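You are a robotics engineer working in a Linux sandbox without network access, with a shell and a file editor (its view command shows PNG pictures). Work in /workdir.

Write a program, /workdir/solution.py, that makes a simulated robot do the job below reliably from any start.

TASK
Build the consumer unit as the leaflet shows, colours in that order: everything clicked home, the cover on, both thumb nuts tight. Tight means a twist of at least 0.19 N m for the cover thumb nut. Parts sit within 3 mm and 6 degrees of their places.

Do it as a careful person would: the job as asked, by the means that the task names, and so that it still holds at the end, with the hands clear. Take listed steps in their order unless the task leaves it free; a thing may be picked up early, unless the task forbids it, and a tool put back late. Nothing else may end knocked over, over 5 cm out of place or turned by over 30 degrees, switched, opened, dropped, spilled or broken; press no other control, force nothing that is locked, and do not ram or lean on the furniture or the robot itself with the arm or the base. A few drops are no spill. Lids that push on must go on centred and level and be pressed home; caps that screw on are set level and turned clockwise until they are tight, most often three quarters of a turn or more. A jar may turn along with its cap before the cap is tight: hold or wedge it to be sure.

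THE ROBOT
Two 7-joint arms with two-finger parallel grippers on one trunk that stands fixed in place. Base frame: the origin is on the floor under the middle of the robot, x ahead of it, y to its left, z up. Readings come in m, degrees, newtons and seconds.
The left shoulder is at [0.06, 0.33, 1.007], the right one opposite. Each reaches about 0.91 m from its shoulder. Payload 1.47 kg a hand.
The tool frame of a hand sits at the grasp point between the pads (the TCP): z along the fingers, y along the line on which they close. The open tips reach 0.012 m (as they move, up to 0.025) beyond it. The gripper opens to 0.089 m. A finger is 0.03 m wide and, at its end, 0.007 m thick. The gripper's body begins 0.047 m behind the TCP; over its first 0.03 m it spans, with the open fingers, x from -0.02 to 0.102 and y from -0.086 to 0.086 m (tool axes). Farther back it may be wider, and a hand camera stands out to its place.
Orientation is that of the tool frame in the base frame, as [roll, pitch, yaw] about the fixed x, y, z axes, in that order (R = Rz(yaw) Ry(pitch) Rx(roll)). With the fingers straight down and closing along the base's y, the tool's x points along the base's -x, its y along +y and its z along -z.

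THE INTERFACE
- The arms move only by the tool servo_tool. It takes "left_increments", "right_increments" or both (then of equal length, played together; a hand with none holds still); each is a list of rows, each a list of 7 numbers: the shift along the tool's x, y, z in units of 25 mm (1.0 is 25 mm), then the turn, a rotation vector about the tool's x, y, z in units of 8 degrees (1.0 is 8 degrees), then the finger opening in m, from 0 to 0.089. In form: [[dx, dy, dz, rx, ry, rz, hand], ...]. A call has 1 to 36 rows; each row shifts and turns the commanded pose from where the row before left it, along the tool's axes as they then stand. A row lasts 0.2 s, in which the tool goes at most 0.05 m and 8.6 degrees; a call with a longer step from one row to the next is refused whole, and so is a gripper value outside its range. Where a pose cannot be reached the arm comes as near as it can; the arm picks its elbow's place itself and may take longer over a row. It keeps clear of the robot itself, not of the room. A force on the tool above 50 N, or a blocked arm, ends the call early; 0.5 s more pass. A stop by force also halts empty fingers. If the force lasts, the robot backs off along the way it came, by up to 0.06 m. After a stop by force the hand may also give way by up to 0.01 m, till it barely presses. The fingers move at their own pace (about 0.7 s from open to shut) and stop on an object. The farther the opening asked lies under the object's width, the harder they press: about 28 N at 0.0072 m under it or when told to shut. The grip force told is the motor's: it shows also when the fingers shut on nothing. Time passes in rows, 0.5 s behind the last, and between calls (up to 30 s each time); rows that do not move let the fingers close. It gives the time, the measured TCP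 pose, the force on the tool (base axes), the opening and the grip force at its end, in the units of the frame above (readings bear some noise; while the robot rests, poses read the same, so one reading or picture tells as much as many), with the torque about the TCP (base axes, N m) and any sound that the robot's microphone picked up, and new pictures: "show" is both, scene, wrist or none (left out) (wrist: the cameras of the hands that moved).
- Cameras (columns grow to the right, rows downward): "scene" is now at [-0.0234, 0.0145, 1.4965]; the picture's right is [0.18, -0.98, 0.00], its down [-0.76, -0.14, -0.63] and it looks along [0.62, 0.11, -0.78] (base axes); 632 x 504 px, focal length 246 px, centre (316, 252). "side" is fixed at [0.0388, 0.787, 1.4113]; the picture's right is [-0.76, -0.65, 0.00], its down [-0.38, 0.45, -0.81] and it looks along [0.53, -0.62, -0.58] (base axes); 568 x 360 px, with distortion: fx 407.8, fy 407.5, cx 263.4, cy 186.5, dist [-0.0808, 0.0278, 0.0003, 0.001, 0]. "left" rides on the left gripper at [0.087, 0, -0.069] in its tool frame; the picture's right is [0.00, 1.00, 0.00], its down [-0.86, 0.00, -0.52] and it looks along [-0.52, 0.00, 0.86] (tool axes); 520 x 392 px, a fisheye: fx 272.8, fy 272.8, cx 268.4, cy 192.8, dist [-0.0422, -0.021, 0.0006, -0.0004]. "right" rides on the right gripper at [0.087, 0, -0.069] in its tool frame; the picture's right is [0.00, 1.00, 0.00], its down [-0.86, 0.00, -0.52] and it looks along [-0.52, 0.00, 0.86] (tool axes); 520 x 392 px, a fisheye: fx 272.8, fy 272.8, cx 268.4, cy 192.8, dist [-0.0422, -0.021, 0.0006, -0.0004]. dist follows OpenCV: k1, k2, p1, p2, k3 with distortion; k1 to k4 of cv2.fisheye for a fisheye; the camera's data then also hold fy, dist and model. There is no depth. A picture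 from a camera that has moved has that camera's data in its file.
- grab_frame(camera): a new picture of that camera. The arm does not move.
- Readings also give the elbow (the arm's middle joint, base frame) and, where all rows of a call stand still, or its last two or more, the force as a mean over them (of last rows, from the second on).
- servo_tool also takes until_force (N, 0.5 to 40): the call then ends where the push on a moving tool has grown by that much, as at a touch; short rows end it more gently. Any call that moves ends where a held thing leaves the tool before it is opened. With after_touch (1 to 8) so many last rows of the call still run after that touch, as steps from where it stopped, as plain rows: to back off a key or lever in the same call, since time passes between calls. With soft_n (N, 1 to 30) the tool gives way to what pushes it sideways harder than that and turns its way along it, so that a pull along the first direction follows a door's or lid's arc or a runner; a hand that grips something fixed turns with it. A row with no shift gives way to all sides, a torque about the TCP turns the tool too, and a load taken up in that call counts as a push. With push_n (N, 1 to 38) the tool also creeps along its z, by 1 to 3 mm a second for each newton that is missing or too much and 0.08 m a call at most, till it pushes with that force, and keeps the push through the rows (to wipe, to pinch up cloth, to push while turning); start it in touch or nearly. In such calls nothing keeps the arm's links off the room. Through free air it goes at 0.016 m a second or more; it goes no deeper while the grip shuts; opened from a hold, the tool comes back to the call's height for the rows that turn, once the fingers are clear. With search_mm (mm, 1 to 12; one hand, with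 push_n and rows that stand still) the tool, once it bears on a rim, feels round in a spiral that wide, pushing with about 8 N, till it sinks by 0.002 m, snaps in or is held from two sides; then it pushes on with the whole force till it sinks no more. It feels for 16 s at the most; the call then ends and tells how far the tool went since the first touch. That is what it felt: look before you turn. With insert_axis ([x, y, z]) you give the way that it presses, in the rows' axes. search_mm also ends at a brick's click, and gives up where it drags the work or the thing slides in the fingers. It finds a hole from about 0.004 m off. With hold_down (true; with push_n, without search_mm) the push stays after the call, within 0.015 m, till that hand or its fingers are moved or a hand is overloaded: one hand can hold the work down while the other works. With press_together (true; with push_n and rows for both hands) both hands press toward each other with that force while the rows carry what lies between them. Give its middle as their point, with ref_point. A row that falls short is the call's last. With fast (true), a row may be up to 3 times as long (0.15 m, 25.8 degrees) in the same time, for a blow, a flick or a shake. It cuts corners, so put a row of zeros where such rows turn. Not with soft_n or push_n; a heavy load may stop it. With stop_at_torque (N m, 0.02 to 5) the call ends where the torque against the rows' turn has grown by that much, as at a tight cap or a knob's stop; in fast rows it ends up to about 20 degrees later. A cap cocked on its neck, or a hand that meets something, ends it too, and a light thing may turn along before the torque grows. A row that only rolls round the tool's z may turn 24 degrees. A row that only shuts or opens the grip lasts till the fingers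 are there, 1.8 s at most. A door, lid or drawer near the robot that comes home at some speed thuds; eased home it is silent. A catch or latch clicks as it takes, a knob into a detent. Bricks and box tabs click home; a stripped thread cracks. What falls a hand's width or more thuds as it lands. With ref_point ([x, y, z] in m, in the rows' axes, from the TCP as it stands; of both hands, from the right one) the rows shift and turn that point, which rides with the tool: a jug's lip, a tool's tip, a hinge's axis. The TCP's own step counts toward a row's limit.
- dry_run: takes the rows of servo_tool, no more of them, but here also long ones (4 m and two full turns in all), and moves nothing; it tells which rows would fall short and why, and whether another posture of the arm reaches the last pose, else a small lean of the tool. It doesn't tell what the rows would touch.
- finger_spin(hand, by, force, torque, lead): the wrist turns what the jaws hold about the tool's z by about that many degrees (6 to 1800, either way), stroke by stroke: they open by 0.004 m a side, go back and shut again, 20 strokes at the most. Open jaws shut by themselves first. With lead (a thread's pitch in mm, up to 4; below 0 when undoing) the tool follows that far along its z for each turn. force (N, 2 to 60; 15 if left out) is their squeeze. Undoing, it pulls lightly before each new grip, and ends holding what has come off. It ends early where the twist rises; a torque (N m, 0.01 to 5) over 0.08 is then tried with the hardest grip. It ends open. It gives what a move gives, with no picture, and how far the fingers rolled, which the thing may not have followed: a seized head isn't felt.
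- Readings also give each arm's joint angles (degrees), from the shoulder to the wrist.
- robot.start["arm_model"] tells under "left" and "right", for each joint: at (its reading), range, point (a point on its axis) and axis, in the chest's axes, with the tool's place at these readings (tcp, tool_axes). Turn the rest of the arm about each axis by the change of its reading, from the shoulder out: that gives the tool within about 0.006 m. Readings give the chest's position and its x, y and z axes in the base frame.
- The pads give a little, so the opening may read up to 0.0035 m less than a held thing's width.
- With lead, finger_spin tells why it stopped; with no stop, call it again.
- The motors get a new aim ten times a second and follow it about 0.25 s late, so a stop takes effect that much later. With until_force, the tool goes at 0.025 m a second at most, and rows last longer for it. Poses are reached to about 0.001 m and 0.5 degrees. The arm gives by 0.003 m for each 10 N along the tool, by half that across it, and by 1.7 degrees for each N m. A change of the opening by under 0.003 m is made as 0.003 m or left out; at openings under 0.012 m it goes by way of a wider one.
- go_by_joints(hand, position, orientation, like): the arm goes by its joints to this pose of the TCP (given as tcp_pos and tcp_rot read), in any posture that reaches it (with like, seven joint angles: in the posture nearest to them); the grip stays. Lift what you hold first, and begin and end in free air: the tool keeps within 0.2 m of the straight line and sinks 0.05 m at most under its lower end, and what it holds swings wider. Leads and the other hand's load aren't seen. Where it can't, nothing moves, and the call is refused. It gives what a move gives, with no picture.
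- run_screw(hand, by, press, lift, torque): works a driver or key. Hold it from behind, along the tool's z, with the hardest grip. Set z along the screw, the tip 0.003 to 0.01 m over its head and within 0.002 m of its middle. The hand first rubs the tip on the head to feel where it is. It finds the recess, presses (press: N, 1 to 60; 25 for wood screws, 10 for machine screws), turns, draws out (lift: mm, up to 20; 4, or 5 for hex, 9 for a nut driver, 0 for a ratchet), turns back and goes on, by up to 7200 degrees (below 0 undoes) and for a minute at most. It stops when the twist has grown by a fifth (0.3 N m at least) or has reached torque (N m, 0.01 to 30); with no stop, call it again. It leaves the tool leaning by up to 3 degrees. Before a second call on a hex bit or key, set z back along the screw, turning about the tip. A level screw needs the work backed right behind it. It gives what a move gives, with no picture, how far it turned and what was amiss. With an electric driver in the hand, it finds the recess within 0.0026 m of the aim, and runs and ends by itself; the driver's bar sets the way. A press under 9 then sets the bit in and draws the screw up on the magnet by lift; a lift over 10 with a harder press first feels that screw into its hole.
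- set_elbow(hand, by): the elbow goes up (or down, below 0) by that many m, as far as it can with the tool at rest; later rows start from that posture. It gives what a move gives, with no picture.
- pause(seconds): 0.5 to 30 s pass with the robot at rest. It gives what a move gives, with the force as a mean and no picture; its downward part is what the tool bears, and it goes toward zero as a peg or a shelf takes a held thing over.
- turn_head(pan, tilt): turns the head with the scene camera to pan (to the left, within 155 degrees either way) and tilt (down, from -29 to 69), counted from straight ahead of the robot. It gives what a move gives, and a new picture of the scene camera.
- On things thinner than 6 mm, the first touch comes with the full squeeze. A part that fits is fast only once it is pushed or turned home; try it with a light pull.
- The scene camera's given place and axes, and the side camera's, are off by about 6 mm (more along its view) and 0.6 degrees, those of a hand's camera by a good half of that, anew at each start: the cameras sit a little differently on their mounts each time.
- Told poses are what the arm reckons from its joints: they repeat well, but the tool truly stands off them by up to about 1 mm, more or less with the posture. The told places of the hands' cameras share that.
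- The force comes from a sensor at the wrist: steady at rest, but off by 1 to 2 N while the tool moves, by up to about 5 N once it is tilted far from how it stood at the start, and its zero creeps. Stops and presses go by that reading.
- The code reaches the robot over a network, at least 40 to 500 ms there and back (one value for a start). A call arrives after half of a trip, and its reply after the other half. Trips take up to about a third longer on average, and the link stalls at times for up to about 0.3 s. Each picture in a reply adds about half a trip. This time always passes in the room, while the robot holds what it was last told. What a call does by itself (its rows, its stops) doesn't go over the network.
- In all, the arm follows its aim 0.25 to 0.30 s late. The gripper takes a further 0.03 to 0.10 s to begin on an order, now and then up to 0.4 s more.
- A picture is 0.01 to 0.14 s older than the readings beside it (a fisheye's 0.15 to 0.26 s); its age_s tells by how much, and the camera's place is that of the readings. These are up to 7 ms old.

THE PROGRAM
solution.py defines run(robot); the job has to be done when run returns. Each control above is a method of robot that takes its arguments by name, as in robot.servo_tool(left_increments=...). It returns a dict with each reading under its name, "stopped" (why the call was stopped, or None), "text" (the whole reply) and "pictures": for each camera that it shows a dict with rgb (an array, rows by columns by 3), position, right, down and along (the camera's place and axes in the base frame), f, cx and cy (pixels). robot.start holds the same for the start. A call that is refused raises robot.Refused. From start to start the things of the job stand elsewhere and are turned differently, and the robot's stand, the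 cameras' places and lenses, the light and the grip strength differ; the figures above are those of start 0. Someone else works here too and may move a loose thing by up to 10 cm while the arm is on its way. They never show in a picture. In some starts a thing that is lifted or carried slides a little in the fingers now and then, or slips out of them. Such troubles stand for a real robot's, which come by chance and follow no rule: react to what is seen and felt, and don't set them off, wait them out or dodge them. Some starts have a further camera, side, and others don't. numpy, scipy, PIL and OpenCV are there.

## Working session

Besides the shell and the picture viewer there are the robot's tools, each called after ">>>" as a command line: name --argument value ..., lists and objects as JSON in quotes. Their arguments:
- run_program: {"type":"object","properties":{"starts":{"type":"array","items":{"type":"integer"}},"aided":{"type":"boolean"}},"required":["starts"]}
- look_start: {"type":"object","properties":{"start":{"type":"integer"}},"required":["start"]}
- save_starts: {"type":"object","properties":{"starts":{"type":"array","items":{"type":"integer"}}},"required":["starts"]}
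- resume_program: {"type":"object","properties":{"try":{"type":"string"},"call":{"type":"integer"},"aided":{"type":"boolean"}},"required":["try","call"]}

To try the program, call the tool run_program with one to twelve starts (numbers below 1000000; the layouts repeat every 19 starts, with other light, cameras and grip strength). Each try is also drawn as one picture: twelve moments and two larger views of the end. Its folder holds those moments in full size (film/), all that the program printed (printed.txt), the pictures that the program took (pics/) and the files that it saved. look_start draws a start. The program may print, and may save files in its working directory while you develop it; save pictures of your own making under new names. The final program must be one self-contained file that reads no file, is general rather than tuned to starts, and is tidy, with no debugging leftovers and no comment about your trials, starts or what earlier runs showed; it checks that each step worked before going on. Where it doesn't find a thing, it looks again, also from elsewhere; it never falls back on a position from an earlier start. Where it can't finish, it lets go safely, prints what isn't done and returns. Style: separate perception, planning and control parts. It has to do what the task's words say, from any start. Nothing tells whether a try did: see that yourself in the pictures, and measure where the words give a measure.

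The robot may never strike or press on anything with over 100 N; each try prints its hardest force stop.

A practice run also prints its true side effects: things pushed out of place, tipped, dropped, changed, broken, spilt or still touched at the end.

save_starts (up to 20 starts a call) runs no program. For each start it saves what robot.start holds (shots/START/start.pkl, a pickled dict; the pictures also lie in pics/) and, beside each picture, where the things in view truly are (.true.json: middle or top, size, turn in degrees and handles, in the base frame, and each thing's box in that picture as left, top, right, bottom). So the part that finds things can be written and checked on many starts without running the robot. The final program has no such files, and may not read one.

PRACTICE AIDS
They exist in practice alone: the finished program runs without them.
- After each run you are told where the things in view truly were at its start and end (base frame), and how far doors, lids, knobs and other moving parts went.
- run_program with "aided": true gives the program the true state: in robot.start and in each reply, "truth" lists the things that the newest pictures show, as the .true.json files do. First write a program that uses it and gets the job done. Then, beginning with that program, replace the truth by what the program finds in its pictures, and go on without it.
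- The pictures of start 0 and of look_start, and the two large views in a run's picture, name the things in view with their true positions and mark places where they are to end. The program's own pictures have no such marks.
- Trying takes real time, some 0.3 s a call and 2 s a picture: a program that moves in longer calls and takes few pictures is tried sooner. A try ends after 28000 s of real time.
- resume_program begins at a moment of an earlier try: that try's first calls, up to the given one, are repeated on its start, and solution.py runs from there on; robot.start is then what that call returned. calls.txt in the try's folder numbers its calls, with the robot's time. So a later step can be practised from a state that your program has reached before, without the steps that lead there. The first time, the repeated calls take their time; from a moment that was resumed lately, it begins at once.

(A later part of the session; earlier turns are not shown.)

View /workdir/runs/032_start84/film.png

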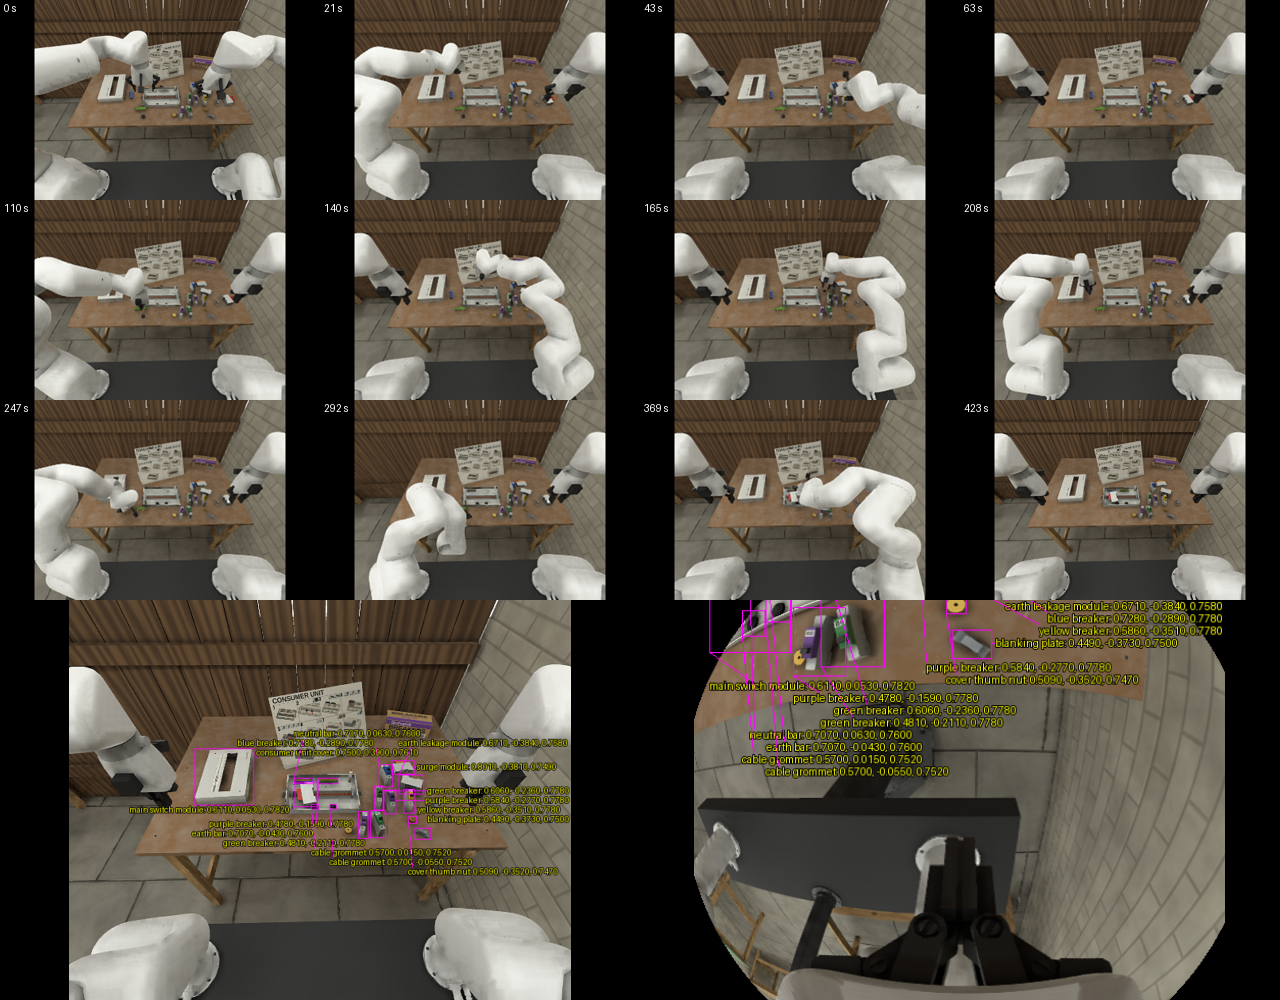

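```bash
cd /workdir && wc -l src/*.py && cat src/f_planning.py
```

```text
   192 src/a_geometry.py
   271 src/b_parts.py
   293 src/c_vision.py
   305 src/d_search.py
   173 src/e_scene.py
   206 src/f_planning.py
   283 src/g_grasps.py
   248 src/h_control.py
   285 src/i_job.py
  2256 total


# ======================================================================================================
# Planning: what the arms reach and what is in their way
# ======================================================================================================

SHOULDERS = {'left': np.array([60.0, 330.0, 1007.0]), 'right': np.array([60.0, -330.0, 1007.0])}
PARKING = {side: shift(350, 1.1 * shoulder[1], 1070) @ turn(X, 180) for side, shoulder in SHOULDERS.items()}
JOINT_SIGNS = {'left': np.array([-1, 1, -1, 1, -1, 1, -1]), 'right': np.ones(7)}
JOINT_AXES = np.array([Z, Y, Z, Y, Z, Y, Z])
JOINT_STEPS = np.array([[0, 0, 0], [0, 0, 0], [0, 0, 0], [52.5, 0, 293], [-77.5, 0, 342.5], [0, 0, 0], [-76, 0, 0]])
JOINT_RANGES = np.array([[-170, 170], [-110, 112], [-170, 170], [0, 176], [-170, 170], [-90, 172], [-168, 168]])
JOINT_GIVE, GIVE_ALONG, GIVE_ACROSS = np.repeat([0.0033, 0.006], [4, 3]), 0.3, 0.17
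UPPER_ARM, FOREARM, WRIST_OFFSET = np.linalg.norm(JOINT_STEPS[[3, 4, 6]], axis=1)
UPPER_ARM_KINK, FOREARM_KINK = np.arctan2(JOINT_STEPS[3:5, 0], JOINT_STEPS[3:5, 2])
FLANGE_BEHIND, LONGEST_SPAN, ARM_RADIUS = 246.8, UPPER_ARM + FOREARM - 6, 50.0
WIDEST_OPENING, HOVER, CLEARANCE = 89.0, 70.0, 16.0
GRIPPER_BODY = (box((-22, 37), 50, (-77, -47), BLACK), box(38, 50, (-150, -77), BLACK),
                box((38, 66), 12, (-125, -82), BLACK), box((66, 103), 18, (-100, -58), BLACK))


def link_poses(side, joints):
    """For each row of joint angles: the poses of an arm's seven links and of its tool."""
    poses = [shift(*SHOULDERS[side])]
    for step, axis, angles in zip(JOINT_STEPS, JOINT_AXES, (joints * JOINT_SIGNS[side]).T):
        joint = np.tile(shift(*step), (len(joints), 1, 1))
        joint[:, :3, :3] = Rotation.from_rotvec(np.outer(angles, axis), degrees=True).as_matrix()
        poses.append(poses[-1] @ joint)
    return np.stack([*poses[1:], poses[-1] @ shift(z=FLANGE_BEHIND) @ turn(Z, 180)], 1)


def joint_effects(side, joints):
    """The tool's pose at some joint angles, and its shift and turn for one degree of each joint (columns)."""
    links = link_poses(side, joints[None])[0]
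    axes = (links[:7, :3, :3] @ JOINT_AXES[..., None])[..., 0] * JOINT_SIGNS[side][:, None]
    return links[7], np.c_[np.radians(np.cross(axes, (links[7] - links[:7])[:, :3, 3])), axes].T


def solve_joints(side, tool, joints):
    """The joint angles nearest to some given ones that put the tool at a pose; None if there are none."""
    weights = np.repeat([1, 3], 3)
    for _ in range(30):
        pose, effects = joint_effects(side, joints)
        error = weights * np.append((tool - pose)[:3, 3], rotation_vector(tool @ invert(pose)))
        if np.linalg.norm(error) < 0.5:
            return joints
        slopes = weights[:, None] * effects
        change = slopes.T @ np.linalg.solve(slopes @ slopes.T + 0.05 * np.eye(6), error)
        joints = np.clip(joints + change * min(1, 10 / np.abs(change).max()), *JOINT_RANGES.T)
    return None


def bearing_down(side, joints, tool, force):
    """The aim with which an arm, whose joints and wrist give like springs, pushes straight down at a pose of its tool."""
    effects, fingers = joint_effects(side, joints)[1], tool[:3, 2]
    give = effects @ (JOINT_GIVE * effects[2])
    give[:3] += GIVE_ACROSS * Z + (GIVE_ALONG - GIVE_ACROSS) * fingers[2] * fingers
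    return shift(*tool[:3, 3]) @ nudge(-force * give) @ shift(*-tool[:3, 3]) @ tool


def square_to(axes, vectors):
    """What is left of some vectors square to some axes."""
    return vectors - dot(vectors, axes)[..., None] * axes


class Posture:
    """Roughly how an arm stands, elbow up, with its tool at some poses."""

    def __init__(self, side, tools):
        self.side, self.tools, self.fingers = side, tools, tools[..., :3, 2]
        self.flange = tools[..., :3, 3] - FLANGE_BEHIND * self.fingers
        plain = self.outward = unit(square_to(self.fingers, (self.flange - SHOULDERS[side]) * [1, 1, 0]))
        for _ in range(2):
            bend = square_to(self.fingers, self.forearm())
            self.outward = unit(np.sign(dot(bend, plain))[..., None] * bend + 0.2 * plain)
        self.sideways = np.cross(self.outward, self.fingers)
        self.roll = np.degrees(np.arctan2(dot(tools[..., :3, 0], self.sideways), dot(tools[..., :3, 0], self.outward)))

    @property
    def span(self):
        """From the shoulder to the wrist."""
        return self.flange - WRIST_OFFSET * self.outward - SHOULDERS[self.side]

    def pitch(self, link, other):
        """The angle from the vertical to the span, and the angle between the span and one of the two long links."""
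        length = np.linalg.norm(self.span, axis=-1)
        corner = np.arccos(np.clip((link ** 2 + length ** 2 - other ** 2) / (2 * link * length), -1, 1))
        return np.arccos(self.span[..., 2] / length), corner

    def forearm(self):
        angle = sum(self.pitch(FOREARM, UPPER_ARM))[..., None] - FOREARM_KINK
        return np.sin(angle) * unit(self.span * [1, 1, 0]) + np.cos(angle) * Z

    def joints(self):
        """The joint angles for a single pose; None if it is out of reach."""
        forearm, level = self.forearm(), unit(np.cross(Z, self.span))
        shoulder = np.subtract(*self.pitch(UPPER_ARM, FOREARM)) - UPPER_ARM_KINK
        rough = np.degrees([np.arctan2(self.span[1], self.span[0]), shoulder, 0,
                            sum(self.pitch(FOREARM, UPPER_ARM)) - FOREARM_KINK - shoulder,
                            np.arctan2(np.cross(level, self.sideways) @ forearm, level @ self.sideways),
                            np.arctan2(np.cross(forearm, self.fingers) @ self.sideways, forearm @ self.fingers),
                            -np.radians(self.roll)])
        return solve_joints(self.side, self.tools, rough * JOINT_SIGNS[self.side])

    def cost(self):
        """How awkward each pose is; infinite if it, or a hover above it, is out of reach."""
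        span, parked = self.span, PARKING[self.side][:2, 3] * [1, -1]
        stretch = np.maximum(np.linalg.norm(span, axis=-1), np.linalg.norm(span + HOVER * Z, axis=-1))
        room = np.minimum(*(np.linalg.norm(p[..., :2] - parked, axis=-1) for p in (self.flange, self.tools[..., :3, 3])))
        cost = (np.maximum(stretch - LONGEST_SPAN + 39, 0) / 30) ** 2 + (np.maximum(np.abs(self.roll) - 100, 0) / 40) ** 2
        possible = (stretch < LONGEST_SPAN) & (stretch > 330) & (span[..., 0] > 150) & (np.abs(self.roll) < 155) & (room > 240)
        return np.where(possible, cost, np.inf)

    def wrist_points(self):
        """Points in the wrist, also for the tool drawn back to a hover."""
        wrist = self.span + SHOULDERS[self.side]
        return np.stack([wrist, self.flange, self.flange + 80 * self.fingers,
                         wrist - HOVER * self.fingers, self.flange - HOVER * self.fingers], -2)


def within_reach(side, tool, margin=0.0):
    """A tool pose, drawn towards the shoulder as far as need be."""
    for _ in range(200):
        span = Posture(side, tool).span
        if np.linalg.norm(span) < LONGEST_SPAN - margin:
            break
        tool = shift(*-2 * unit(span * [1, 1, 0])) @ tool
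    return tool


def skin(solids, spacing, facing=lambda normal: True):
    """Points spread over those faces of some solids whose normals are wanted."""
    points = []
    for solid in solids:
        lower, upper, half = solid.lower, solid.upper, len(solid.lower) // 2
        quads = [*zip(lower, np.roll(lower, -1, 0), np.roll(upper, -1, 0), upper), lower[::half // 2], upper[::half // 2]]
        for (a, b, c, d), normal in zip(quads, solid.normals):
            if facing(normal):
                u, v = grid(*(np.linspace(0, 1, 2 + int(np.linalg.norm(e - a) / spacing)) for e in (b, d))).T[..., None]
                points.append((1 - v) * (a + u * (b - a)) + v * (d + u * (c - d)))
    return np.unique(np.vstack(points).round(3), axis=0)


@lru_cache(maxsize=None)
def hand_points(opening):
    """Points on the fingers, and points on the rest of the gripper, in the tool frame."""
    def leading(normal):
        return abs(normal[1]) < 0.9 and normal[2] > -0.5
    solids = finger_shape(opening).solids
    return skin(solids[0:2] + solids[4:6], 3.5, leading), skin([*solids[2:4], *solids[6:8], *GRIPPER_BODY], 9, leading)


def hand_cost(relief, tools, openings):
    """How nearly the gripper at each pose meets something; infinite if it does."""
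    fingers = np.vstack([hand_points(opening)[0] for opening in openings])
    cost = np.where(relief.headroom_at(tools, hand_points(max(openings))[1], 6) > 4, 0, np.inf)
    for margin, above, penalty in ((1.0, 1.0, np.inf), (1.0, 2.3, 2.0), (2.5, 1.5, 0.6), (4.5, 1.5, 0.3)):
        open_ones = np.flatnonzero(np.isfinite(cost))
        cost[open_ones[relief.headroom_at(tools[open_ones], fingers, margin) < above]] += penalty
    return cost


def can_descend(side, tool):
    """Whether an arm can come down to a pose from a hover above it."""
    joints = Posture(side, within_reach(side, raised(tool, HOVER))).joints()
    return joints is not None and solve_joints(side, tool, joints) is not None


class Airspace:
    """Finds ways through the air for an arm whose tool carries some points: its own and those of its load."""

    def __init__(self, side, relief, floor, load):
        self.side, self.relief, self.floor, self.load = side, relief, floor, load

    def lack(self, tools):
        """How much higher the tool would have to be to clear everything at all of some poses."""
        points = carry(tools, self.load)
        return CLEARANCE - min(self.relief.headroom(points, 12).min(), points[..., 2].min() - self.floor)

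    def above(self, tool):
        """The lowest pose in free air above a pose."""
        return within_reach(self.side, raised(tool, np.clip(self.lack(tool), 0, 200)))

    def climb(self, tool, height):
        """Poses that lead from a pose up to a height."""
        rise = max(height - tool[2, 3], 0)
        return [within_reach(self.side, raised(tool, z)) for z in np.linspace(0, rise, 1 + int(np.ceil(rise / 35)))]

    def way_down(self, start, tool):
        return self.climb(tool, start[2, 3])[::-1]

    def flight(self, joints, start, end):
        """Poses that lead up, the joint angles to swing across to, and poses that lead down from there."""
        height = min(start[2, 3], end[2, 3])
        while height < self.floor + 450:
            up, down = self.climb(start, height), self.climb(end, height)[::-1]
            first, last = solve_joints(self.side, up[-1], joints), Posture(self.side, down[0]).joints()
            if last is None:
                break
            links = link_poses(self.side, np.linspace(joints if first is None else first, last, 50))
            arm = np.hstack([links[:, 3:7, :3, 3], carry(links[:, 7], np.outer([-170, -250], Z))])
            lack = max(self.lack(links[:, 7]), ARM_RADIUS - self.relief.headroom(arm, ARM_RADIUS).min())
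            if lack < 4:
                return up[1:], last, down
            height += min(max(lack, 8), 60)
        return None
```

```bash
cd /workdir && cat src/g_grasps.py && cat src/b_parts.py
```

```text
# ======================================================================================================
# Planning: grasps, and the steps that bring a part to its place
# ======================================================================================================

PAD_HALF_WIDTH, PAD_LENGTH = 15.0, 30.0
APPROACH_ANGLES = [quarter + angle for quarter in range(0, 360, 90) for angle in (0, 10, 20, 30, 45, 60, 70, 80)]
STEP_COST, STEEPEST_LEAN, STEEPEST_FINAL_LEAN, NUT_STROKE = 3.0, 61.0, 31.0, 90.0


@dataclass(eq=False)
class Grasp:
    """One grasp or, with arrays for its fields, many."""
    tool: np.ndarray    # the tool's pose in the part's frame
    width: float
    final: bool
    cost: float

    def __getitem__(self, index):
        return Grasp(self.tool[index], self.width[index], self.final[index], self.cost[index])


@dataclass(eq=False)
class Step:
    """One hand takes a part, which it regards as lying at one pose, and puts it at another."""
    side: str
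    part: Thing
    grasp: Grasp
    source: np.ndarray
    target: np.ndarray
    final: bool
    cost: float     # of this step and those that are to follow


def opening_for(width):
    return min(width + 11, WIDEST_OPENING)


def lean_of(tools):
    return np.degrees(np.arccos(np.clip(-tools[..., 2, 2], -1, 1)))


def covering_grasps(kind):
    """The ways in which the pads can cover enough of a kind's holds, the best first."""
    batches = []
    for hold, angle in itertools.product(kind.holds, APPROACH_ANGLES):
        low, high, across = np.array(hold.low, float), np.array(hold.high, float), np.eye(3)[hold.axis]
        middle, width = (low + high) / 2, float(across @ (high - low))
        along = turn(across, angle)[:3, :3] @ np.roll(across, 1)
        aside = np.cross(across, along)
        face = grid(*([0] if i == hold.axis else np.arange(low[i] + 0.5, high[i]) - middle[i] for i in range(3)))
        deep, wide = face @ along, face @ aside
        spots = grid(np.linspace(deep.max(), deep.min(), 13), np.linspace(-1, 1, 15) * (wide.max() + 9))
        depth, offset = spots.T[..., None]
        covered = (np.abs(wide - offset) < PAD_HALF_WIDTH - 1.5) & (deep < depth - 1) & (deep > depth - PAD_LENGTH)
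        area = np.maximum(covered.sum(1), 1)
        cost = hold.cost + 80 / area + 0.04 * np.linalg.norm(covered @ face, axis=1) / area + 0.01 * np.abs(spots[:, 1])
        for sign in (1, -1):
            tools = np.tile(pose_from([0, 0, 0], np.c_[sign * aside, sign * across, along]), (len(spots), 1, 1))
            tools[:, :3, 3] = middle + offset * aside + (depth - finger_reach(width)) * along
            batches.append([field[area > 20] for field in (tools, np.full(len(spots), width),
                                                           np.full(len(spots), hold.final), cost)])
    grasps = Grasp(*map(np.concatenate, zip(*batches)))
    return grasps[np.argsort(grasps.cost)]


def handling_costs(kind, grasps, pose, level):
    """For each grasp of a lone part at a pose: the cost of taking it by that grasp, and of setting it down."""
    tools, own = pose @ grasps.tool, Relief([Thing(kind, pose)])
    tips = tools[:, 2, 3] + tools[:, 2, 2] * finger_reach(grasps.width) - PAD_HALF_WIDTH * np.abs(tools[:, 2, 0])
    gap = tips - (grasps.width / 2 + 12) * np.abs(tools[:, 2, 1]) - level
    clear = (lean_of(tools) < STEEPEST_LEAN) & (np.abs(tools[:, 2, 1]) < 0.35) & (gap > -3.5)
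    for width in np.unique(grasps.width[clear]):
        some = np.flatnonzero(clear & (grasps.width == width))
        clear[some] = own.headroom_at(tools[some], hand_points(width + 5)[0], 1.0) > 0.8
        some, body = some[clear[some]], hand_points(opening_for(width))[1]
        lowest = in_batches(lambda batch: carry(batch, body)[..., 2].min(1), tools[some], 100)
        clear[some] = (own.headroom_at(tools[some], body, 2.5) > 3) & (lowest > level + 10)
    cost = np.where(clear, 0.5 * (lean_of(tools) / 30) ** 2, np.inf)
    return np.where(gap > 1.2, cost, np.inf), cost + 0.25 * np.maximum(1.2 - gap, 0)


@lru_cache(maxsize=None)
def grasps_of(kind, rests):
    """A kind's grasps for some rests, with their handling costs in each. Of much alike grasps only the best is kept."""
    grasps = covering_grasps(kind)
    costs = np.array([handling_costs(kind, grasps, shift(600, 0, 100) @ kind.rests[rest], 100) for rest in rests])
    suits = np.isfinite(costs).reshape(-1, len(grasps.cost)).T
    patches = grasps.tool[:, :3, 3] // np.where(grasps.final[:, None], [4, 4, 1.5], 10)
    traits = np.c_[suits, patches, grasps.width, grasps.tool[:, :3, :3].reshape(-1, 9).round(2) + 0.0]
    kept = np.unique(traits, axis=0, return_index=True)[1]
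    kept = kept[suits[kept, ::2].any(1)]
    return grasps[kept], costs[..., kept].astype(np.float32)


def cheapest_chain(take, put, nodes, ends):
    """The cheapest steps from node 0 to one of the end nodes, as (row taken at, column, row put at), and their cost.

    take and put hold the costs of each grasp (column) at each pose (row); poses that look alike share a node.
    """
    remaining = np.full(nodes.max() + 1, np.inf, np.float32)
    remaining[ends] = 0
    onward = (put + remaining[nodes, None]).min(0)
    for _ in range(4):
        np.minimum.at(remaining, nodes, (take + onward).min(1) + STEP_COST)
        onward = (put + remaining[nodes, None]).min(0)
    chain, node = [], 0
    while 0 < remaining[node] < np.inf:
        rows = np.flatnonzero(nodes == node)
        row, column = divmod((take[rows] + onward).argmin(), len(onward))
        target = (put[:, column] + remaining[nodes]).argmin()
        chain.append((rows[row], column, target))
        node = nodes[target]
    return chain, remaining[0]


class Planner:
    """Plans for one part: straight to its place, or by way of free spots where it is turned or changes hands.

    Its tables, take and put, have a row for each pose of the part and a column for each hand and grasp.
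    """

    def __init__(self, scene, part, banned=(), ignored=()):
        self.scene, self.part, self.kind, self.banned = scene, part, part.kind, banned
        self.relief = Relief(scene.known(part, *ignored), scene.table)
        upside_down = part.pose[2, 2] < -0.5
        self.rests = tuple(sorted({0, part.rest, int(upside_down)}))
        self.grasps, self.resting = grasps_of(self.kind, self.rests)
        self.poses = alike(self.kind, part.pose)
        taking = handling_costs(self.kind, self.grasps, part.pose, scene.level)[0]
        self.take = self.table(self.poses, taking + self.grasps.cost)
        self.put, self.nodes = self.take + np.inf, np.zeros(len(self.poses), int)

    def reaching(self, poses, usable):
        """The table of the costs of the arms' postures, for the usable grasps."""
        table = np.full((len(poses), len(SHOULDERS), len(usable)), np.inf, np.float32)
        tools = poses[:, None] @ self.grasps.tool[usable]
        for index, side in enumerate(SHOULDERS):
            posture = Posture(side, tools)
            wrist = posture.wrist_points()
            room = np.minimum(self.relief.headroom(wrist, ARM_RADIUS + 10), wrist[..., 2].min(-1) - self.scene.level - 10)
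            table[:, index, usable] = np.where(room > ARM_RADIUS, posture.cost(), np.inf)
        return table.reshape(len(poses), 2 * len(usable))

    def crowding(self, pose, row):
        """The cost of what stands near the gripper, for each column that is still possible in a row."""
        tools, possible = pose @ self.grasps.tool, np.isfinite(row).reshape(2, -1).any(0)
        cost = np.zeros(len(tools), np.float32)
        for width in np.unique(self.grasps.width[possible]):
            some = np.flatnonzero(possible & (self.grasps.width == width))
            cost[some] = hand_cost(self.relief, tools[some], (width, opening_for(width)))
        for tool in self.banned:
            cost[np.linalg.norm((tools - tool)[:, :3] * [40, 40, 40, 1], axis=(1, 2)) < 12] = np.inf
        return np.tile(cost, 2)

    def table(self, poses, costs):
        table = self.reaching(poses, np.isfinite(costs)) + np.tile(costs, 2).astype(np.float32)
        return table + np.array([self.crowding(pose, row) for pose, row in zip(poses, table)])

    def goal_table(self, goals):
        lean = lean_of(goals[0] @ self.grasps.tool)
        final = self.grasps.final & (lean < STEEPEST_FINAL_LEAN)
        table = self.table(goals, np.where(final, self.resting[0, 0] + lean / 5, np.inf))
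        swing = round(NUT_STROKE / 2 / YAWS[1]) if self.kind is NUT else 0
        return np.max([np.roll(table, step, 0) for step in range(-swing, swing + 1)], 0)

    def free_spots(self, rest):
        """Poses in one rest on free parts of the table, with a cost for how cramped and near the edge each is."""
        scene, step = self.scene, 5
        xs, ys = np.arange(WORK_AREA[0, 0], 800, step), np.arange(*WORK_AREA[:, 1], step)
        spots = grid(xs, ys)
        on_table = np.zeros((len(xs), len(ys)), np.uint8)
        cv2.fillConvexPoly(on_table, ((scene.table - WORK_AREA[0]) / step)[:, ::-1].astype(np.int32), 1)
        free = on_table * (self.relief.heights(spots, 4.5) == 0).reshape(on_table.shape)
        room, inland = (cv2.distanceTransform(np.pad(mask, ((1, 0), (1, 1))), cv2.DIST_L2, 5)[1:, 1:-1] * step
                        for mask in (free, on_table))
        blocks = (spots // 90) @ [1, 100]
        roomiest = [np.where(blocks == block, room.ravel(), 0).argmax() for block in np.unique(blocks)]
        places = np.array([shift(*spots[index], scene.level) for index in roomiest])
        poses = (places[:, None] @ alike(GROMMET, np.eye(4)) @ self.kind.rests[rest]).reshape(-1, 4, 4)
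        outline = carry(poses, self.kind.shape.edge_samples(10)[0])[..., :2]
        gaps, brink = (sample(image, ((outline - WORK_AREA[0]) / step)[..., ::-1]).min(1) for image in (room, inland))
        return poses[gaps > 18], (25 / np.maximum(gaps, 18) + np.maximum(80 - brink, 0) / 40)[gaps > 18]

    def add_free_spots(self, goal):
        """Adds rows for free spots on the table, as yet without the cost of what stands near them."""
        for rest, (taking, putting) in zip(self.rests, self.resting):
            spots, cramp = self.free_spots(rest)
            reaching = in_batches(lambda some: self.reaching(some, np.isfinite(putting)), spots, 20)
            detour = sum(np.linalg.norm((spots - end)[:, :2, 3], axis=1) for end in (self.part.pose, goal))
            looks = spots[..., 0 if self.kind.symmetry else 2:].round(2) + 0.0
            self.add_rows(spots, reaching + np.tile(np.float32(taking + self.grasps.cost), 2),
                          reaching + np.tile(putting, 2) + np.float32(cramp + detour / 500)[:, None],
                          np.unique(looks, axis=0, return_inverse=True)[1].ravel())

    def add_rows(self, poses, take, put, nodes):
        self.poses, self.nodes = np.vstack([self.poses, poses]), np.append(self.nodes, self.nodes.max() + 1 + nodes)
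        self.take, self.put = np.vstack([self.take, take], dtype='f'), np.vstack([self.put, put], dtype='f')

    def step(self, source, column, target, cost):
        side, grasp = divmod(column, len(self.grasps.cost))
        return Step(list(SHOULDERS)[side], self.part, self.grasps[grasp], self.poses[source], self.poses[target],
                    False, cost)

    def workable_chain(self, ends, exact):
        """The cheapest chain of steps that stands a closer look; exact holds the rows that have had one."""
        while True:
            chain, cost = cheapest_chain(self.take, self.put, self.nodes, ends)
            doubtful = {row for link in chain for row in link[::2]} - exact
            for row in doubtful:
                crowding = self.crowding(self.poses[row], self.put[row])
                self.take[row], self.put[row] = self.take[row] + crowding, self.put[row] + crowding
            exact |= doubtful
            steps, workable = [self.step(*link, cost) for link in chain], not doubtful
            for (source, column, target), step in zip(chain, steps) if workable else ():
                for table, row in ((self.take, source), (self.put, target)):
                    if not can_descend(step.side, self.poses[row] @ step.grasp.tool):
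                        table[row, column], workable = np.inf, False
            if workable:
                return steps

    def next_step(self, goal, aside=False):
        """The first step towards a goal pose, or just out of the way; None if there is no way."""
        if not np.isfinite(self.take).any():
            return None
        if not aside:
            goals = alike(self.kind, goal)
            put = self.goal_table(goals)
            self.add_rows(goals, put + np.inf, put, np.zeros(len(goals), int))
        exact = set(range(len(self.poses)))
        steps = [] if aside else self.workable_chain([1], exact)
        if not steps or steps[0].cost > 2 * STEP_COST + 1:
            self.add_free_spots(goal)
            far = np.linalg.norm((self.poses - goal)[:, :2, 3], axis=1) > 180
            steps = self.workable_chain(self.nodes[far] if aside else [1], exact)
        if steps:
            steps[0].final = not aside and len(steps) == 1
            return steps[0]
        return None


def choose_step(scene, kind, goal, banned):
    """The best step for the loose parts of a kind.

    A part that has fallen awry is first set flat on the table. If no part can be got at, a neighbour is cleared away.
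    """
    def cheapest(steps):
        return min(filter(None, steps), key=lambda step: step.cost, default=None)

    found = [part for part in scene.loose() if part.pose is not None]
    parts = [part for part in found if part.kind is kind]
    step = cheapest(Planner(scene, part, banned).next_step(scene.base.pose, aside=True)
                    for part in found if not part.lies_flat(scene.level))
    step = step or cheapest(Planner(scene, part, banned).next_step(goal) for part in parts)
    for part in parts if step is None else ():
        others = [other for other in found if other is not part]
        others.sort(key=lambda other: np.linalg.norm(other.centre - part.centre) - other.kind.shape.radius)
        for ignored in (*([other] for other in others[:4]), others[:2], others[:3], others[:5]):
            if Planner(scene, part, banned, ignored).next_step(goal):
                step = cheapest(Planner(scene, other, banned).next_step(part.pose, aside=True) for other in ignored)
                if step:
                    return step
    return step


def plan_tries(fitting, base, seat):
    """The moves from a seat to the poses from which it is tried: above it, then in rings, but not into a neighbour."""
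    offsets = np.array([np.zeros(3), *(radius * turn(Z, angle)[:3, 0] for radius in fitting.rings
                                       for angle in (-90, -30, 90, 210, 30, 150, 0, 180)[:8 if radius > 1.9 else 6])])
    offsets[:, 0] = offsets[:, 0].clip(-0.6 if fitting.sidestep else -np.inf, None)
    return np.array([spun(shift(*base[:3, :3] @ (offset + [0, fitting.bias, fitting.entry])) @ seat, twist) @ invert(seat)
                     for offset in offsets for twist in fitting.twists])


def plan_press(part, base, busy_side):
    """The hand, and the pose of its fingers, with which a part that stands in its seat is best pressed."""
    fitting = part.kind.fitting
    top = pose_from(carry(part.pose, fitting.top * Z)[0], base[:3, :3])
    tools = [top @ turn(Z, yaw) @ turn(Y, 180 + lean) @ shift(z=-finger_reach(fitting.straddle))
             for yaw in ((0, 180) if fitting.straddle else (90, 270)) for lean in range(-30, 31, 10)]
    return min(itertools.product(SHOULDERS, tools),
               key=lambda press: Posture(*press).cost() + lean_of(press[1]) / 5 + (press[0] != busy_side))

# ======================================================================================================
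# Part models. Each has its origin in the middle of its underside. Seen from the robot, the fitted unit
# has x to the right and y away.
# ======================================================================================================

(TABLE, WHITE, GREY, DARK, BLACK, SHADOW, RED, ORANGE, BRASS, YELLOW, LIME, GREEN, BLUE, PURPLE,
 COPPER, SCREWS, NAVY, OLIVE) = range(18)

WAY_PITCH, RAIL_Y, FLOOR_Z, COVER_TOP = 18.0, -12.0, 7.6, 68.5
GROMMET_Z, BAR_Z, MODULE_Z, COVER_Z, BLANK_Z = 0.8, 7.6, 14.5, 26.4, 60.5
SHOULDER_Z, NOSE_Z, NOSE_Y = 49.5, 67.5, 22.4
GROMMET_HOLES = (-30.0, -75.0), (40.0, -75.0)
NEUTRAL_SEAT, EARTH_SEAT = (-78.0, 62.0), (28.0, 62.0)
STUDS = (-120.0, -72.0), (120.0, 66.0)
STUD_TOP = 78.5
YAWS = np.arange(0, 360, 15)


def base_shape():
    solids = [box(145, 95, (0, FLOOR_Z), WHITE), *frame_of((-145, 145, -95, 95), (-142, 142, -92, 92), (0, 26), WHITE),
              box(117.3, (-29.5, 5.5), (FLOOR_Z, 18.5), GREY), box(115, (-20.8, -11.2), (18.5, 19), COPPER)]
    for side in (-1, 1):
        solids += [box(sorted((117.3 * side, 123.8 * side)), (-32, 8), (FLOOR_Z, 31), GREY),
                   box(sorted((145 * side, 163 * side)), 14, (0, 3), GREY)]
    for x, y in (NEUTRAL_SEAT, EARTH_SEAT):
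        solids += frame_of((x - 43, x + 43, y - 10.4, y + 10.4), (x - 40.2, x + 40.2, y - 7.5, y + 7.5),
                           (FLOOR_Z, 13), WHITE)
    for stud in STUDS:
        solids += [drum(6, (FLOOR_Z, 65.5), WHITE, stud), drum(2, (65.5, STUD_TOP), BRASS, stud)]
    return Shape(solids + [drum(9.6, (FLOOR_Z, FLOOR_Z + 0.1), SHADOW, hole) for hole in GROMMET_HOLES])


def cover_shape():
    outline = (-145, 145, -95, 95)
    return Shape(frame_of(outline, (-117.3, 117.3, -34.7, 11.2), (39, 42), WHITE)
                 + frame_of(outline, (-142, 142, -92, 92), (0, 42), WHITE)
                 + [drum(3, (42, 42.1), SHADOW, stud) for stud in STUDS])


def module_shape(width, colour, toggle):
    half = width / 2
    solids = [box(half, 41, (5.5, SHOULDER_Z), WHITE), box(half, (17.7, 41), (0, SHOULDER_Z), WHITE),
              box(half, (-41, -17.7), (0, SHOULDER_Z), WHITE), box(half - 0.3, NOSE_Y, (SHOULDER_Z, NOSE_Z), colour),
              box(half - 1.3, (8.3, 18.3), (NOSE_Z, NOSE_Z + 0.1), WHITE)]
    if toggle:
        return Shape(solids + [box(half - 2.8, (-14.5, -7.5), (NOSE_Z, 77), BLACK)])
    return Shape(solids + [box(6, (-14.5, -7.5), (NOSE_Z, NOSE_Z + 0.1), GREEN)])


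def bar_shape(colour, shaded, distant=False):
    """A terminal bar. From a distance its screws blend with the brass."""
    screws = [drum(2.1, (23.7, 25.3), SCREWS, (x, 0)) for x in np.arange(-31.5, 32, 9)]
    return Shape([box(40, 7, (0, 15.8), colour), box(40, 7, (15.8, 15.9), shaded), box(37, 4.2, (15.9, 23.7), BRASS),
                  *([box(37, 4.2, (23.7, 23.8), SCREWS)] if distant else screws)])


def grommet_shape():
    return Shape([drum(9.3, (0, 7), BLACK), drum(13.5, (7, 15.5), BLACK), drum((13.5, 7), (15.5, 22), BLACK)])


def nut_shape():
    return Shape([drum(7, (0, 4), BRASS), drum(12.4, (4, 13.7), BRASS), drum(2.4, (13.7, 13.8), SHADOW)])


def blank_shape():
    return Shape([box(8.45, 22.7, (0, 9), GREY), box(8.6, 25.7, (9, 10.9), GREY), box(6.75, 13.8, (11.4, 19.6), GREY)])


def leaflet_shape():
    """The leaflet's stand, a leaning board on a floor flap, with the origin in the middle of its front edge."""
    edges = [[(-210, y, z), (210, y, z), (210, y + 4, z), (-210, y + 4, z)] for y, z in ((0, 0), (141, 265))]
    return Shape([Solid(*edges, WHITE), box(210, (0, 195), (0, 2), WHITE)])


def finger_reach(opening):
    """How far the fingertips reach beyond the grasp point; the fingers swing on 55 mm links."""
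    return np.sqrt(55 ** 2 - (opening / 2 - 8) ** 2) - 29.1


@lru_cache(maxsize=64)
def finger_shape(opening, margin=0.0):
    """Both fingers with their links, in the tool frame."""
    tip, half, solids = finger_reach(opening), opening / 2, []
    for side in (-1, 1):
        def across(inner, outer):
            return sorted((side * (inner - margin), side * (outer + margin)))
        solids += [box(15 + margin, across(half, half + 7), (tip - 14 - margin, tip + margin), BLACK),
                   box(16 + margin, across(half, half + 12.5), (tip - 42, tip - 14 + margin), BLACK)]
        rings = [[(x * (17 + margin), y, z) for x, y in zip((-1, 1, 1, -1), np.repeat(across(half, half + out), 2))]
                 for z, out in ((tip - 53, 49), (tip - 36, 16))]
        solids += [Solid(*rings, BLACK), box(17 + margin, across(min(half, 20), half + 49), (-70, tip - 53), BLACK)]
    return Shape(solids)


@dataclass(eq=False)
class Hold:
    """Two opposite faces that the pads can take, given as the box between them and the axis across them."""
    axis: int
    low: tuple
    high: tuple
    final: bool = False     # whether the part may be fitted by it
    cost: float = 0.0


@dataclass(eq=False)
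class Fitting:
    """How a part goes to its place. Heights count from that place."""
    entry: float            # the height at which it is still free
    mouth: float            # the height at which a light push leaves it at the most if it has found the way in
    push: float             # that push, in newtons
    rings: tuple            # how far from the first try the next ones lie
    twists: tuple = (0,)    # the turns about the fingers with which each is tried
    bias: float = 0.0       # how far in y it is aimed from its place, to the side from which it slides in
    sidestep: float = 0.0   # how far it keeps from its neighbour on the left on its way down to the entry
    overhang: float = 0.0   # how far it reaches out from the fingers, if that is far
    top: float = None       # the height of the face on which it can be pressed; None if it does not click home
    straddle: float = 0.0   # the fingers' opening for pressing on that face
    steady: bool = False    # whether it may be let go before it has clicked


@dataclass(eq=False)
class Kind:
    """What is known of a sort of part beforehand."""
    name: str
    shape: Shape
    holds: tuple = ()
    fitting: Fitting = None
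    symmetry: int = 360     # the turn about its own z that leaves it the same; 0 if it is round
    tilts: tuple = ()       # the turns from upright into the other ways in which it is laid out
    falls: tuple = ()       # the turns into the ways in which it lies only after a fall
    distant: Shape = None   # how it looks from a distance, if not like its shape

    def __post_init__(self):
        self.rests = []
        for tilt in (np.eye(4), *self.tilts, *self.falls):
            x, y, _ = carry(tilt, self.shape.centre)[0] * (tilt[2, 2] < 0.5)
            self.rests.append(shift(-x, -y, -carry(tilt, self.shape.corners)[:, 2].min()) @ tilt)


@dataclass(eq=False)
class Thing:
    """A part, or the leaflet, and where it is believed to be."""
    kind: Kind
    pose: np.ndarray = None
    fitted: bool = False

    def cast(self, origin, rays):
        local = invert(self.pose)
        return self.kind.shape.cast(local[:3, :3] @ origin + local[:3, 3], rays @ local[:3, :3].T)

    @property
    def centre(self):
        return carry(self.pose, self.kind.shape.centre)[0]

    @property
    def rest(self):
        """The index of the rest of its kind that it lies in."""
        return int(np.argmax([rest[2, :3] @ self.pose[2, :3] for rest in self.kind.rests]))

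    def lies_flat(self, level):
        """Whether it is in one of its rests on the table."""
        return np.allclose(self.pose[2], self.kind.rests[self.rest][2] + [0, 0, 0, level], atol=0.02)


def alike(kind, pose):
    """The poses in which a part looks the same as at this one."""
    return np.array([pose @ turn(Z, yaw) for yaw in (range(0, 360, kind.symmetry) if kind.symmetry else YAWS)])


class Relief:
    """The heights of some things as seen from above, and of the walls round the table if it is given."""
    CORNER, SIZE = np.array([100.0, -900.0]), np.array([1100.0, 1800.0])
    BACK_WALL, SIDE_WALL_GAP = 980.0, 85.0

    def __init__(self, things, table=None):
        self.slabs, self.maps = [], {}
        for solid, pose in ((solid, thing.pose) for thing in things for solid in thing.kind.shape.solids):
            lower, upper = carry(pose, solid.lower), carry(pose, solid.upper)
            shares = np.linspace(0, 1, 2 + int(np.linalg.norm(upper[0] - lower[0]) / 50) ** 2)
            rings = [lower + share * (upper - lower) for share in shares]
            self.slabs += [np.vstack(pair) for pair in zip(rings, rings[1:])]
        if table is not None:
            self.slabs += [box(*ranges, (0, 1500), TABLE).corners for ranges in
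                           (((self.BACK_WALL, 1200), 900), ((100, 1200), (-900, table[:, 1].min() - self.SIDE_WALL_GAP)))]
        self.slabs.sort(key=lambda slab: slab[:, 2].max())

    def heights(self, points, margin):
        """The greatest height within a margin round each point; zero where there is nothing."""
        cell = max(0.5, margin / 6)
        if margin not in self.maps:
            image = np.zeros((self.SIZE / cell).astype(int)[::-1], np.float32)
            for slab in self.slabs:
                hull = cv2.convexHull(((slab[:, :2] - self.CORNER) / cell * 16 - 8).astype(np.int32))
                cv2.fillConvexPoly(image, hull, slab[:, 2].max(), shift=4)
                cv2.polylines(image, [hull], True, slab[:, 2].max(), max(1, round(2 * margin / cell) - 1), shift=4)
            self.maps[margin] = image
        image = self.maps[margin]
        columns, rows = (((points[..., i] - self.CORNER[i]) / cell).astype(int) for i in (0, 1))
        return image[rows.clip(0, len(image) - 1), columns.clip(0, image.shape[1] - 1)]

    def headroom(self, points, margin):
        """For each set of points, how far it could sink before it comes within a margin of anything."""
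        return (points[..., 2] - self.heights(points, margin)).min(-1)

    def headroom_at(self, poses, points, margin):
        """The headroom of some points that are carried to each of some poses."""
        return in_batches(lambda some: self.headroom(carry(some, points), margin), poses, 100)


def module_kind(name, width, colour, toggle=True):
    half = width / 2
    holds = (Hold(1, (-half, -NOSE_Y, SHOULDER_Z), (half, NOSE_Y, NOSE_Z), final=True),
             Hold(1, (-half, -41, 15), (half, 41, SHOULDER_Z), cost=0.3),
             Hold(0, (-half, -22, 30), (half, 22, NOSE_Z), cost=0.3),
             Hold(2, (-half, 24, 0), (half, 41, SHOULDER_Z), cost=1.5),
             Hold(2, (-half, -41, 0), (half, -24, SHOULDER_Z), cost=1.5))
    fitting = Fitting(15, 6.0, 14, (1.2,), bias=-0.7, sidestep=2.5, top=NOSE_Z, straddle=34, steady=True)
    return Kind(name, module_shape(width, colour, toggle), holds, fitting,
                tilts=(turn(Y, 90), turn(Y, -90)), falls=(turn(X, 90), turn(X, -90)))


def bar_kind(name, *colours):
    holds = (Hold(1, (-22, -7, 0), (22, 7, 16), final=True),
             Hold(0, (-40, -7, 0), (40, 7, 16), final=True, cost=0.5),
             Hold(2, (-22, -4.5, 0), (22, 4.5, 24.5)))
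    return Kind(name, bar_shape(*colours), holds, Fitting(11, 4.4, 8, (1.5, 3.0), top=25.3, steady=True), 180,
                tilts=(turn(X, 90),), falls=(turn(X, 180),), distant=bar_shape(*colours, True))


TUMBLED = (turn(Y, 90), turn(Y, 180))
BASE = Kind('base', base_shape())
LEAFLET = Kind('leaflet', leaflet_shape())
COVER = Kind('cover', cover_shape(), (Hold(0, (117.3, -28, 12), (145, 8, 33), final=True),
                                      Hold(0, (-145, -28, 12), (-117.3, 8, 33)),
                                      Hold(1, (-16, -95, 12), (16, -34.7, 33))),
             Fitting(25, 9.0, 6, (1.3,), twists=(0, -0.3, 0.3), overhang=250))
MAIN_SWITCH = module_kind('main switch', 35.3, RED)
SURGE = module_kind('surge module', 17.6, ORANGE, toggle=False)
EARTH_LEAKAGE = module_kind('earth leakage module', 35.3, DARK)
PURPLE_BREAKER = module_kind('purple breaker', 17.6, PURPLE)
BLUE_BREAKER = module_kind('blue breaker', 17.6, BLUE)
YELLOW_BREAKER = module_kind('yellow breaker', 17.6, YELLOW)
GREEN_BREAKER = module_kind('green breaker', 17.6, GREEN)
NEUTRAL_BAR = bar_kind('neutral bar', BLUE, NAVY)
EARTH_BAR = bar_kind('earth bar', LIME, OLIVE)
GROMMET = Kind('cable grommet', grommet_shape(), (Hold(1, (-6, -13.4, 7), (6, 13.4, 15.5), final=True),),
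               Fitting(12, 5.9, 14, (1.7, 3.4), top=22), 0, falls=TUMBLED)
NUT = Kind('thumb nut', nut_shape(), (Hold(1, (-6, -12, 4), (6, 12, 14), final=True),),
           Fitting(14, 7.5, 6, (1.0, 2.0)), 0, falls=TUMBLED)
BLANK = Kind('blanking plate', blank_shape(), (Hold(1, (-6.75, -13.9, 11), (6.75, 13.9, 19.6), final=True),
                                               Hold(0, (-8.6, -20, 0), (8.6, 20, 11), cost=0.3),
                                               Hold(1, (-8.6, -25.7, 7), (8.6, 25.7, 11), cost=1.0)),
             Fitting(12, 4.5, 7, (1.2,), bias=0.3, sidestep=1.0, top=19.6), 180, falls=TUMBLED)
MODULES = (MAIN_SWITCH, SURGE, EARTH_LEAKAGE, PURPLE_BREAKER, BLUE_BREAKER, YELLOW_BREAKER, GREEN_BREAKER)


def way(number, height):
    return shift(WAY_PITCH * (number - 7), RAIL_Y, height)


# The leaflet's steps in their order: each part and its place in the frame of the base.
BUILD = (*((GROMMET, shift(*hole, GROMMET_Z)) for hole in GROMMET_HOLES),
         (NEUTRAL_BAR, shift(*NEUTRAL_SEAT, BAR_Z)), (EARTH_BAR, shift(*EARTH_SEAT, BAR_Z)),
         (MAIN_SWITCH, way(1.5, MODULE_Z)), (SURGE, way(3, MODULE_Z)), (EARTH_LEAKAGE, way(4.5, MODULE_Z)),
         (PURPLE_BREAKER, way(6, MODULE_Z)), (PURPLE_BREAKER, way(7, MODULE_Z)), (BLUE_BREAKER, way(8, MODULE_Z)),
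         (YELLOW_BREAKER, way(9, MODULE_Z)), (GREEN_BREAKER, way(10, MODULE_Z)), (GREEN_BREAKER, way(11, MODULE_Z)),
         (COVER, shift(z=COVER_Z)),
         *((NUT, shift(*stud, COVER_TOP)) for stud in STUDS),
         (BLANK, way(12, BLANK_Z)), (BLANK, way(13, BLANK_Z)))
```

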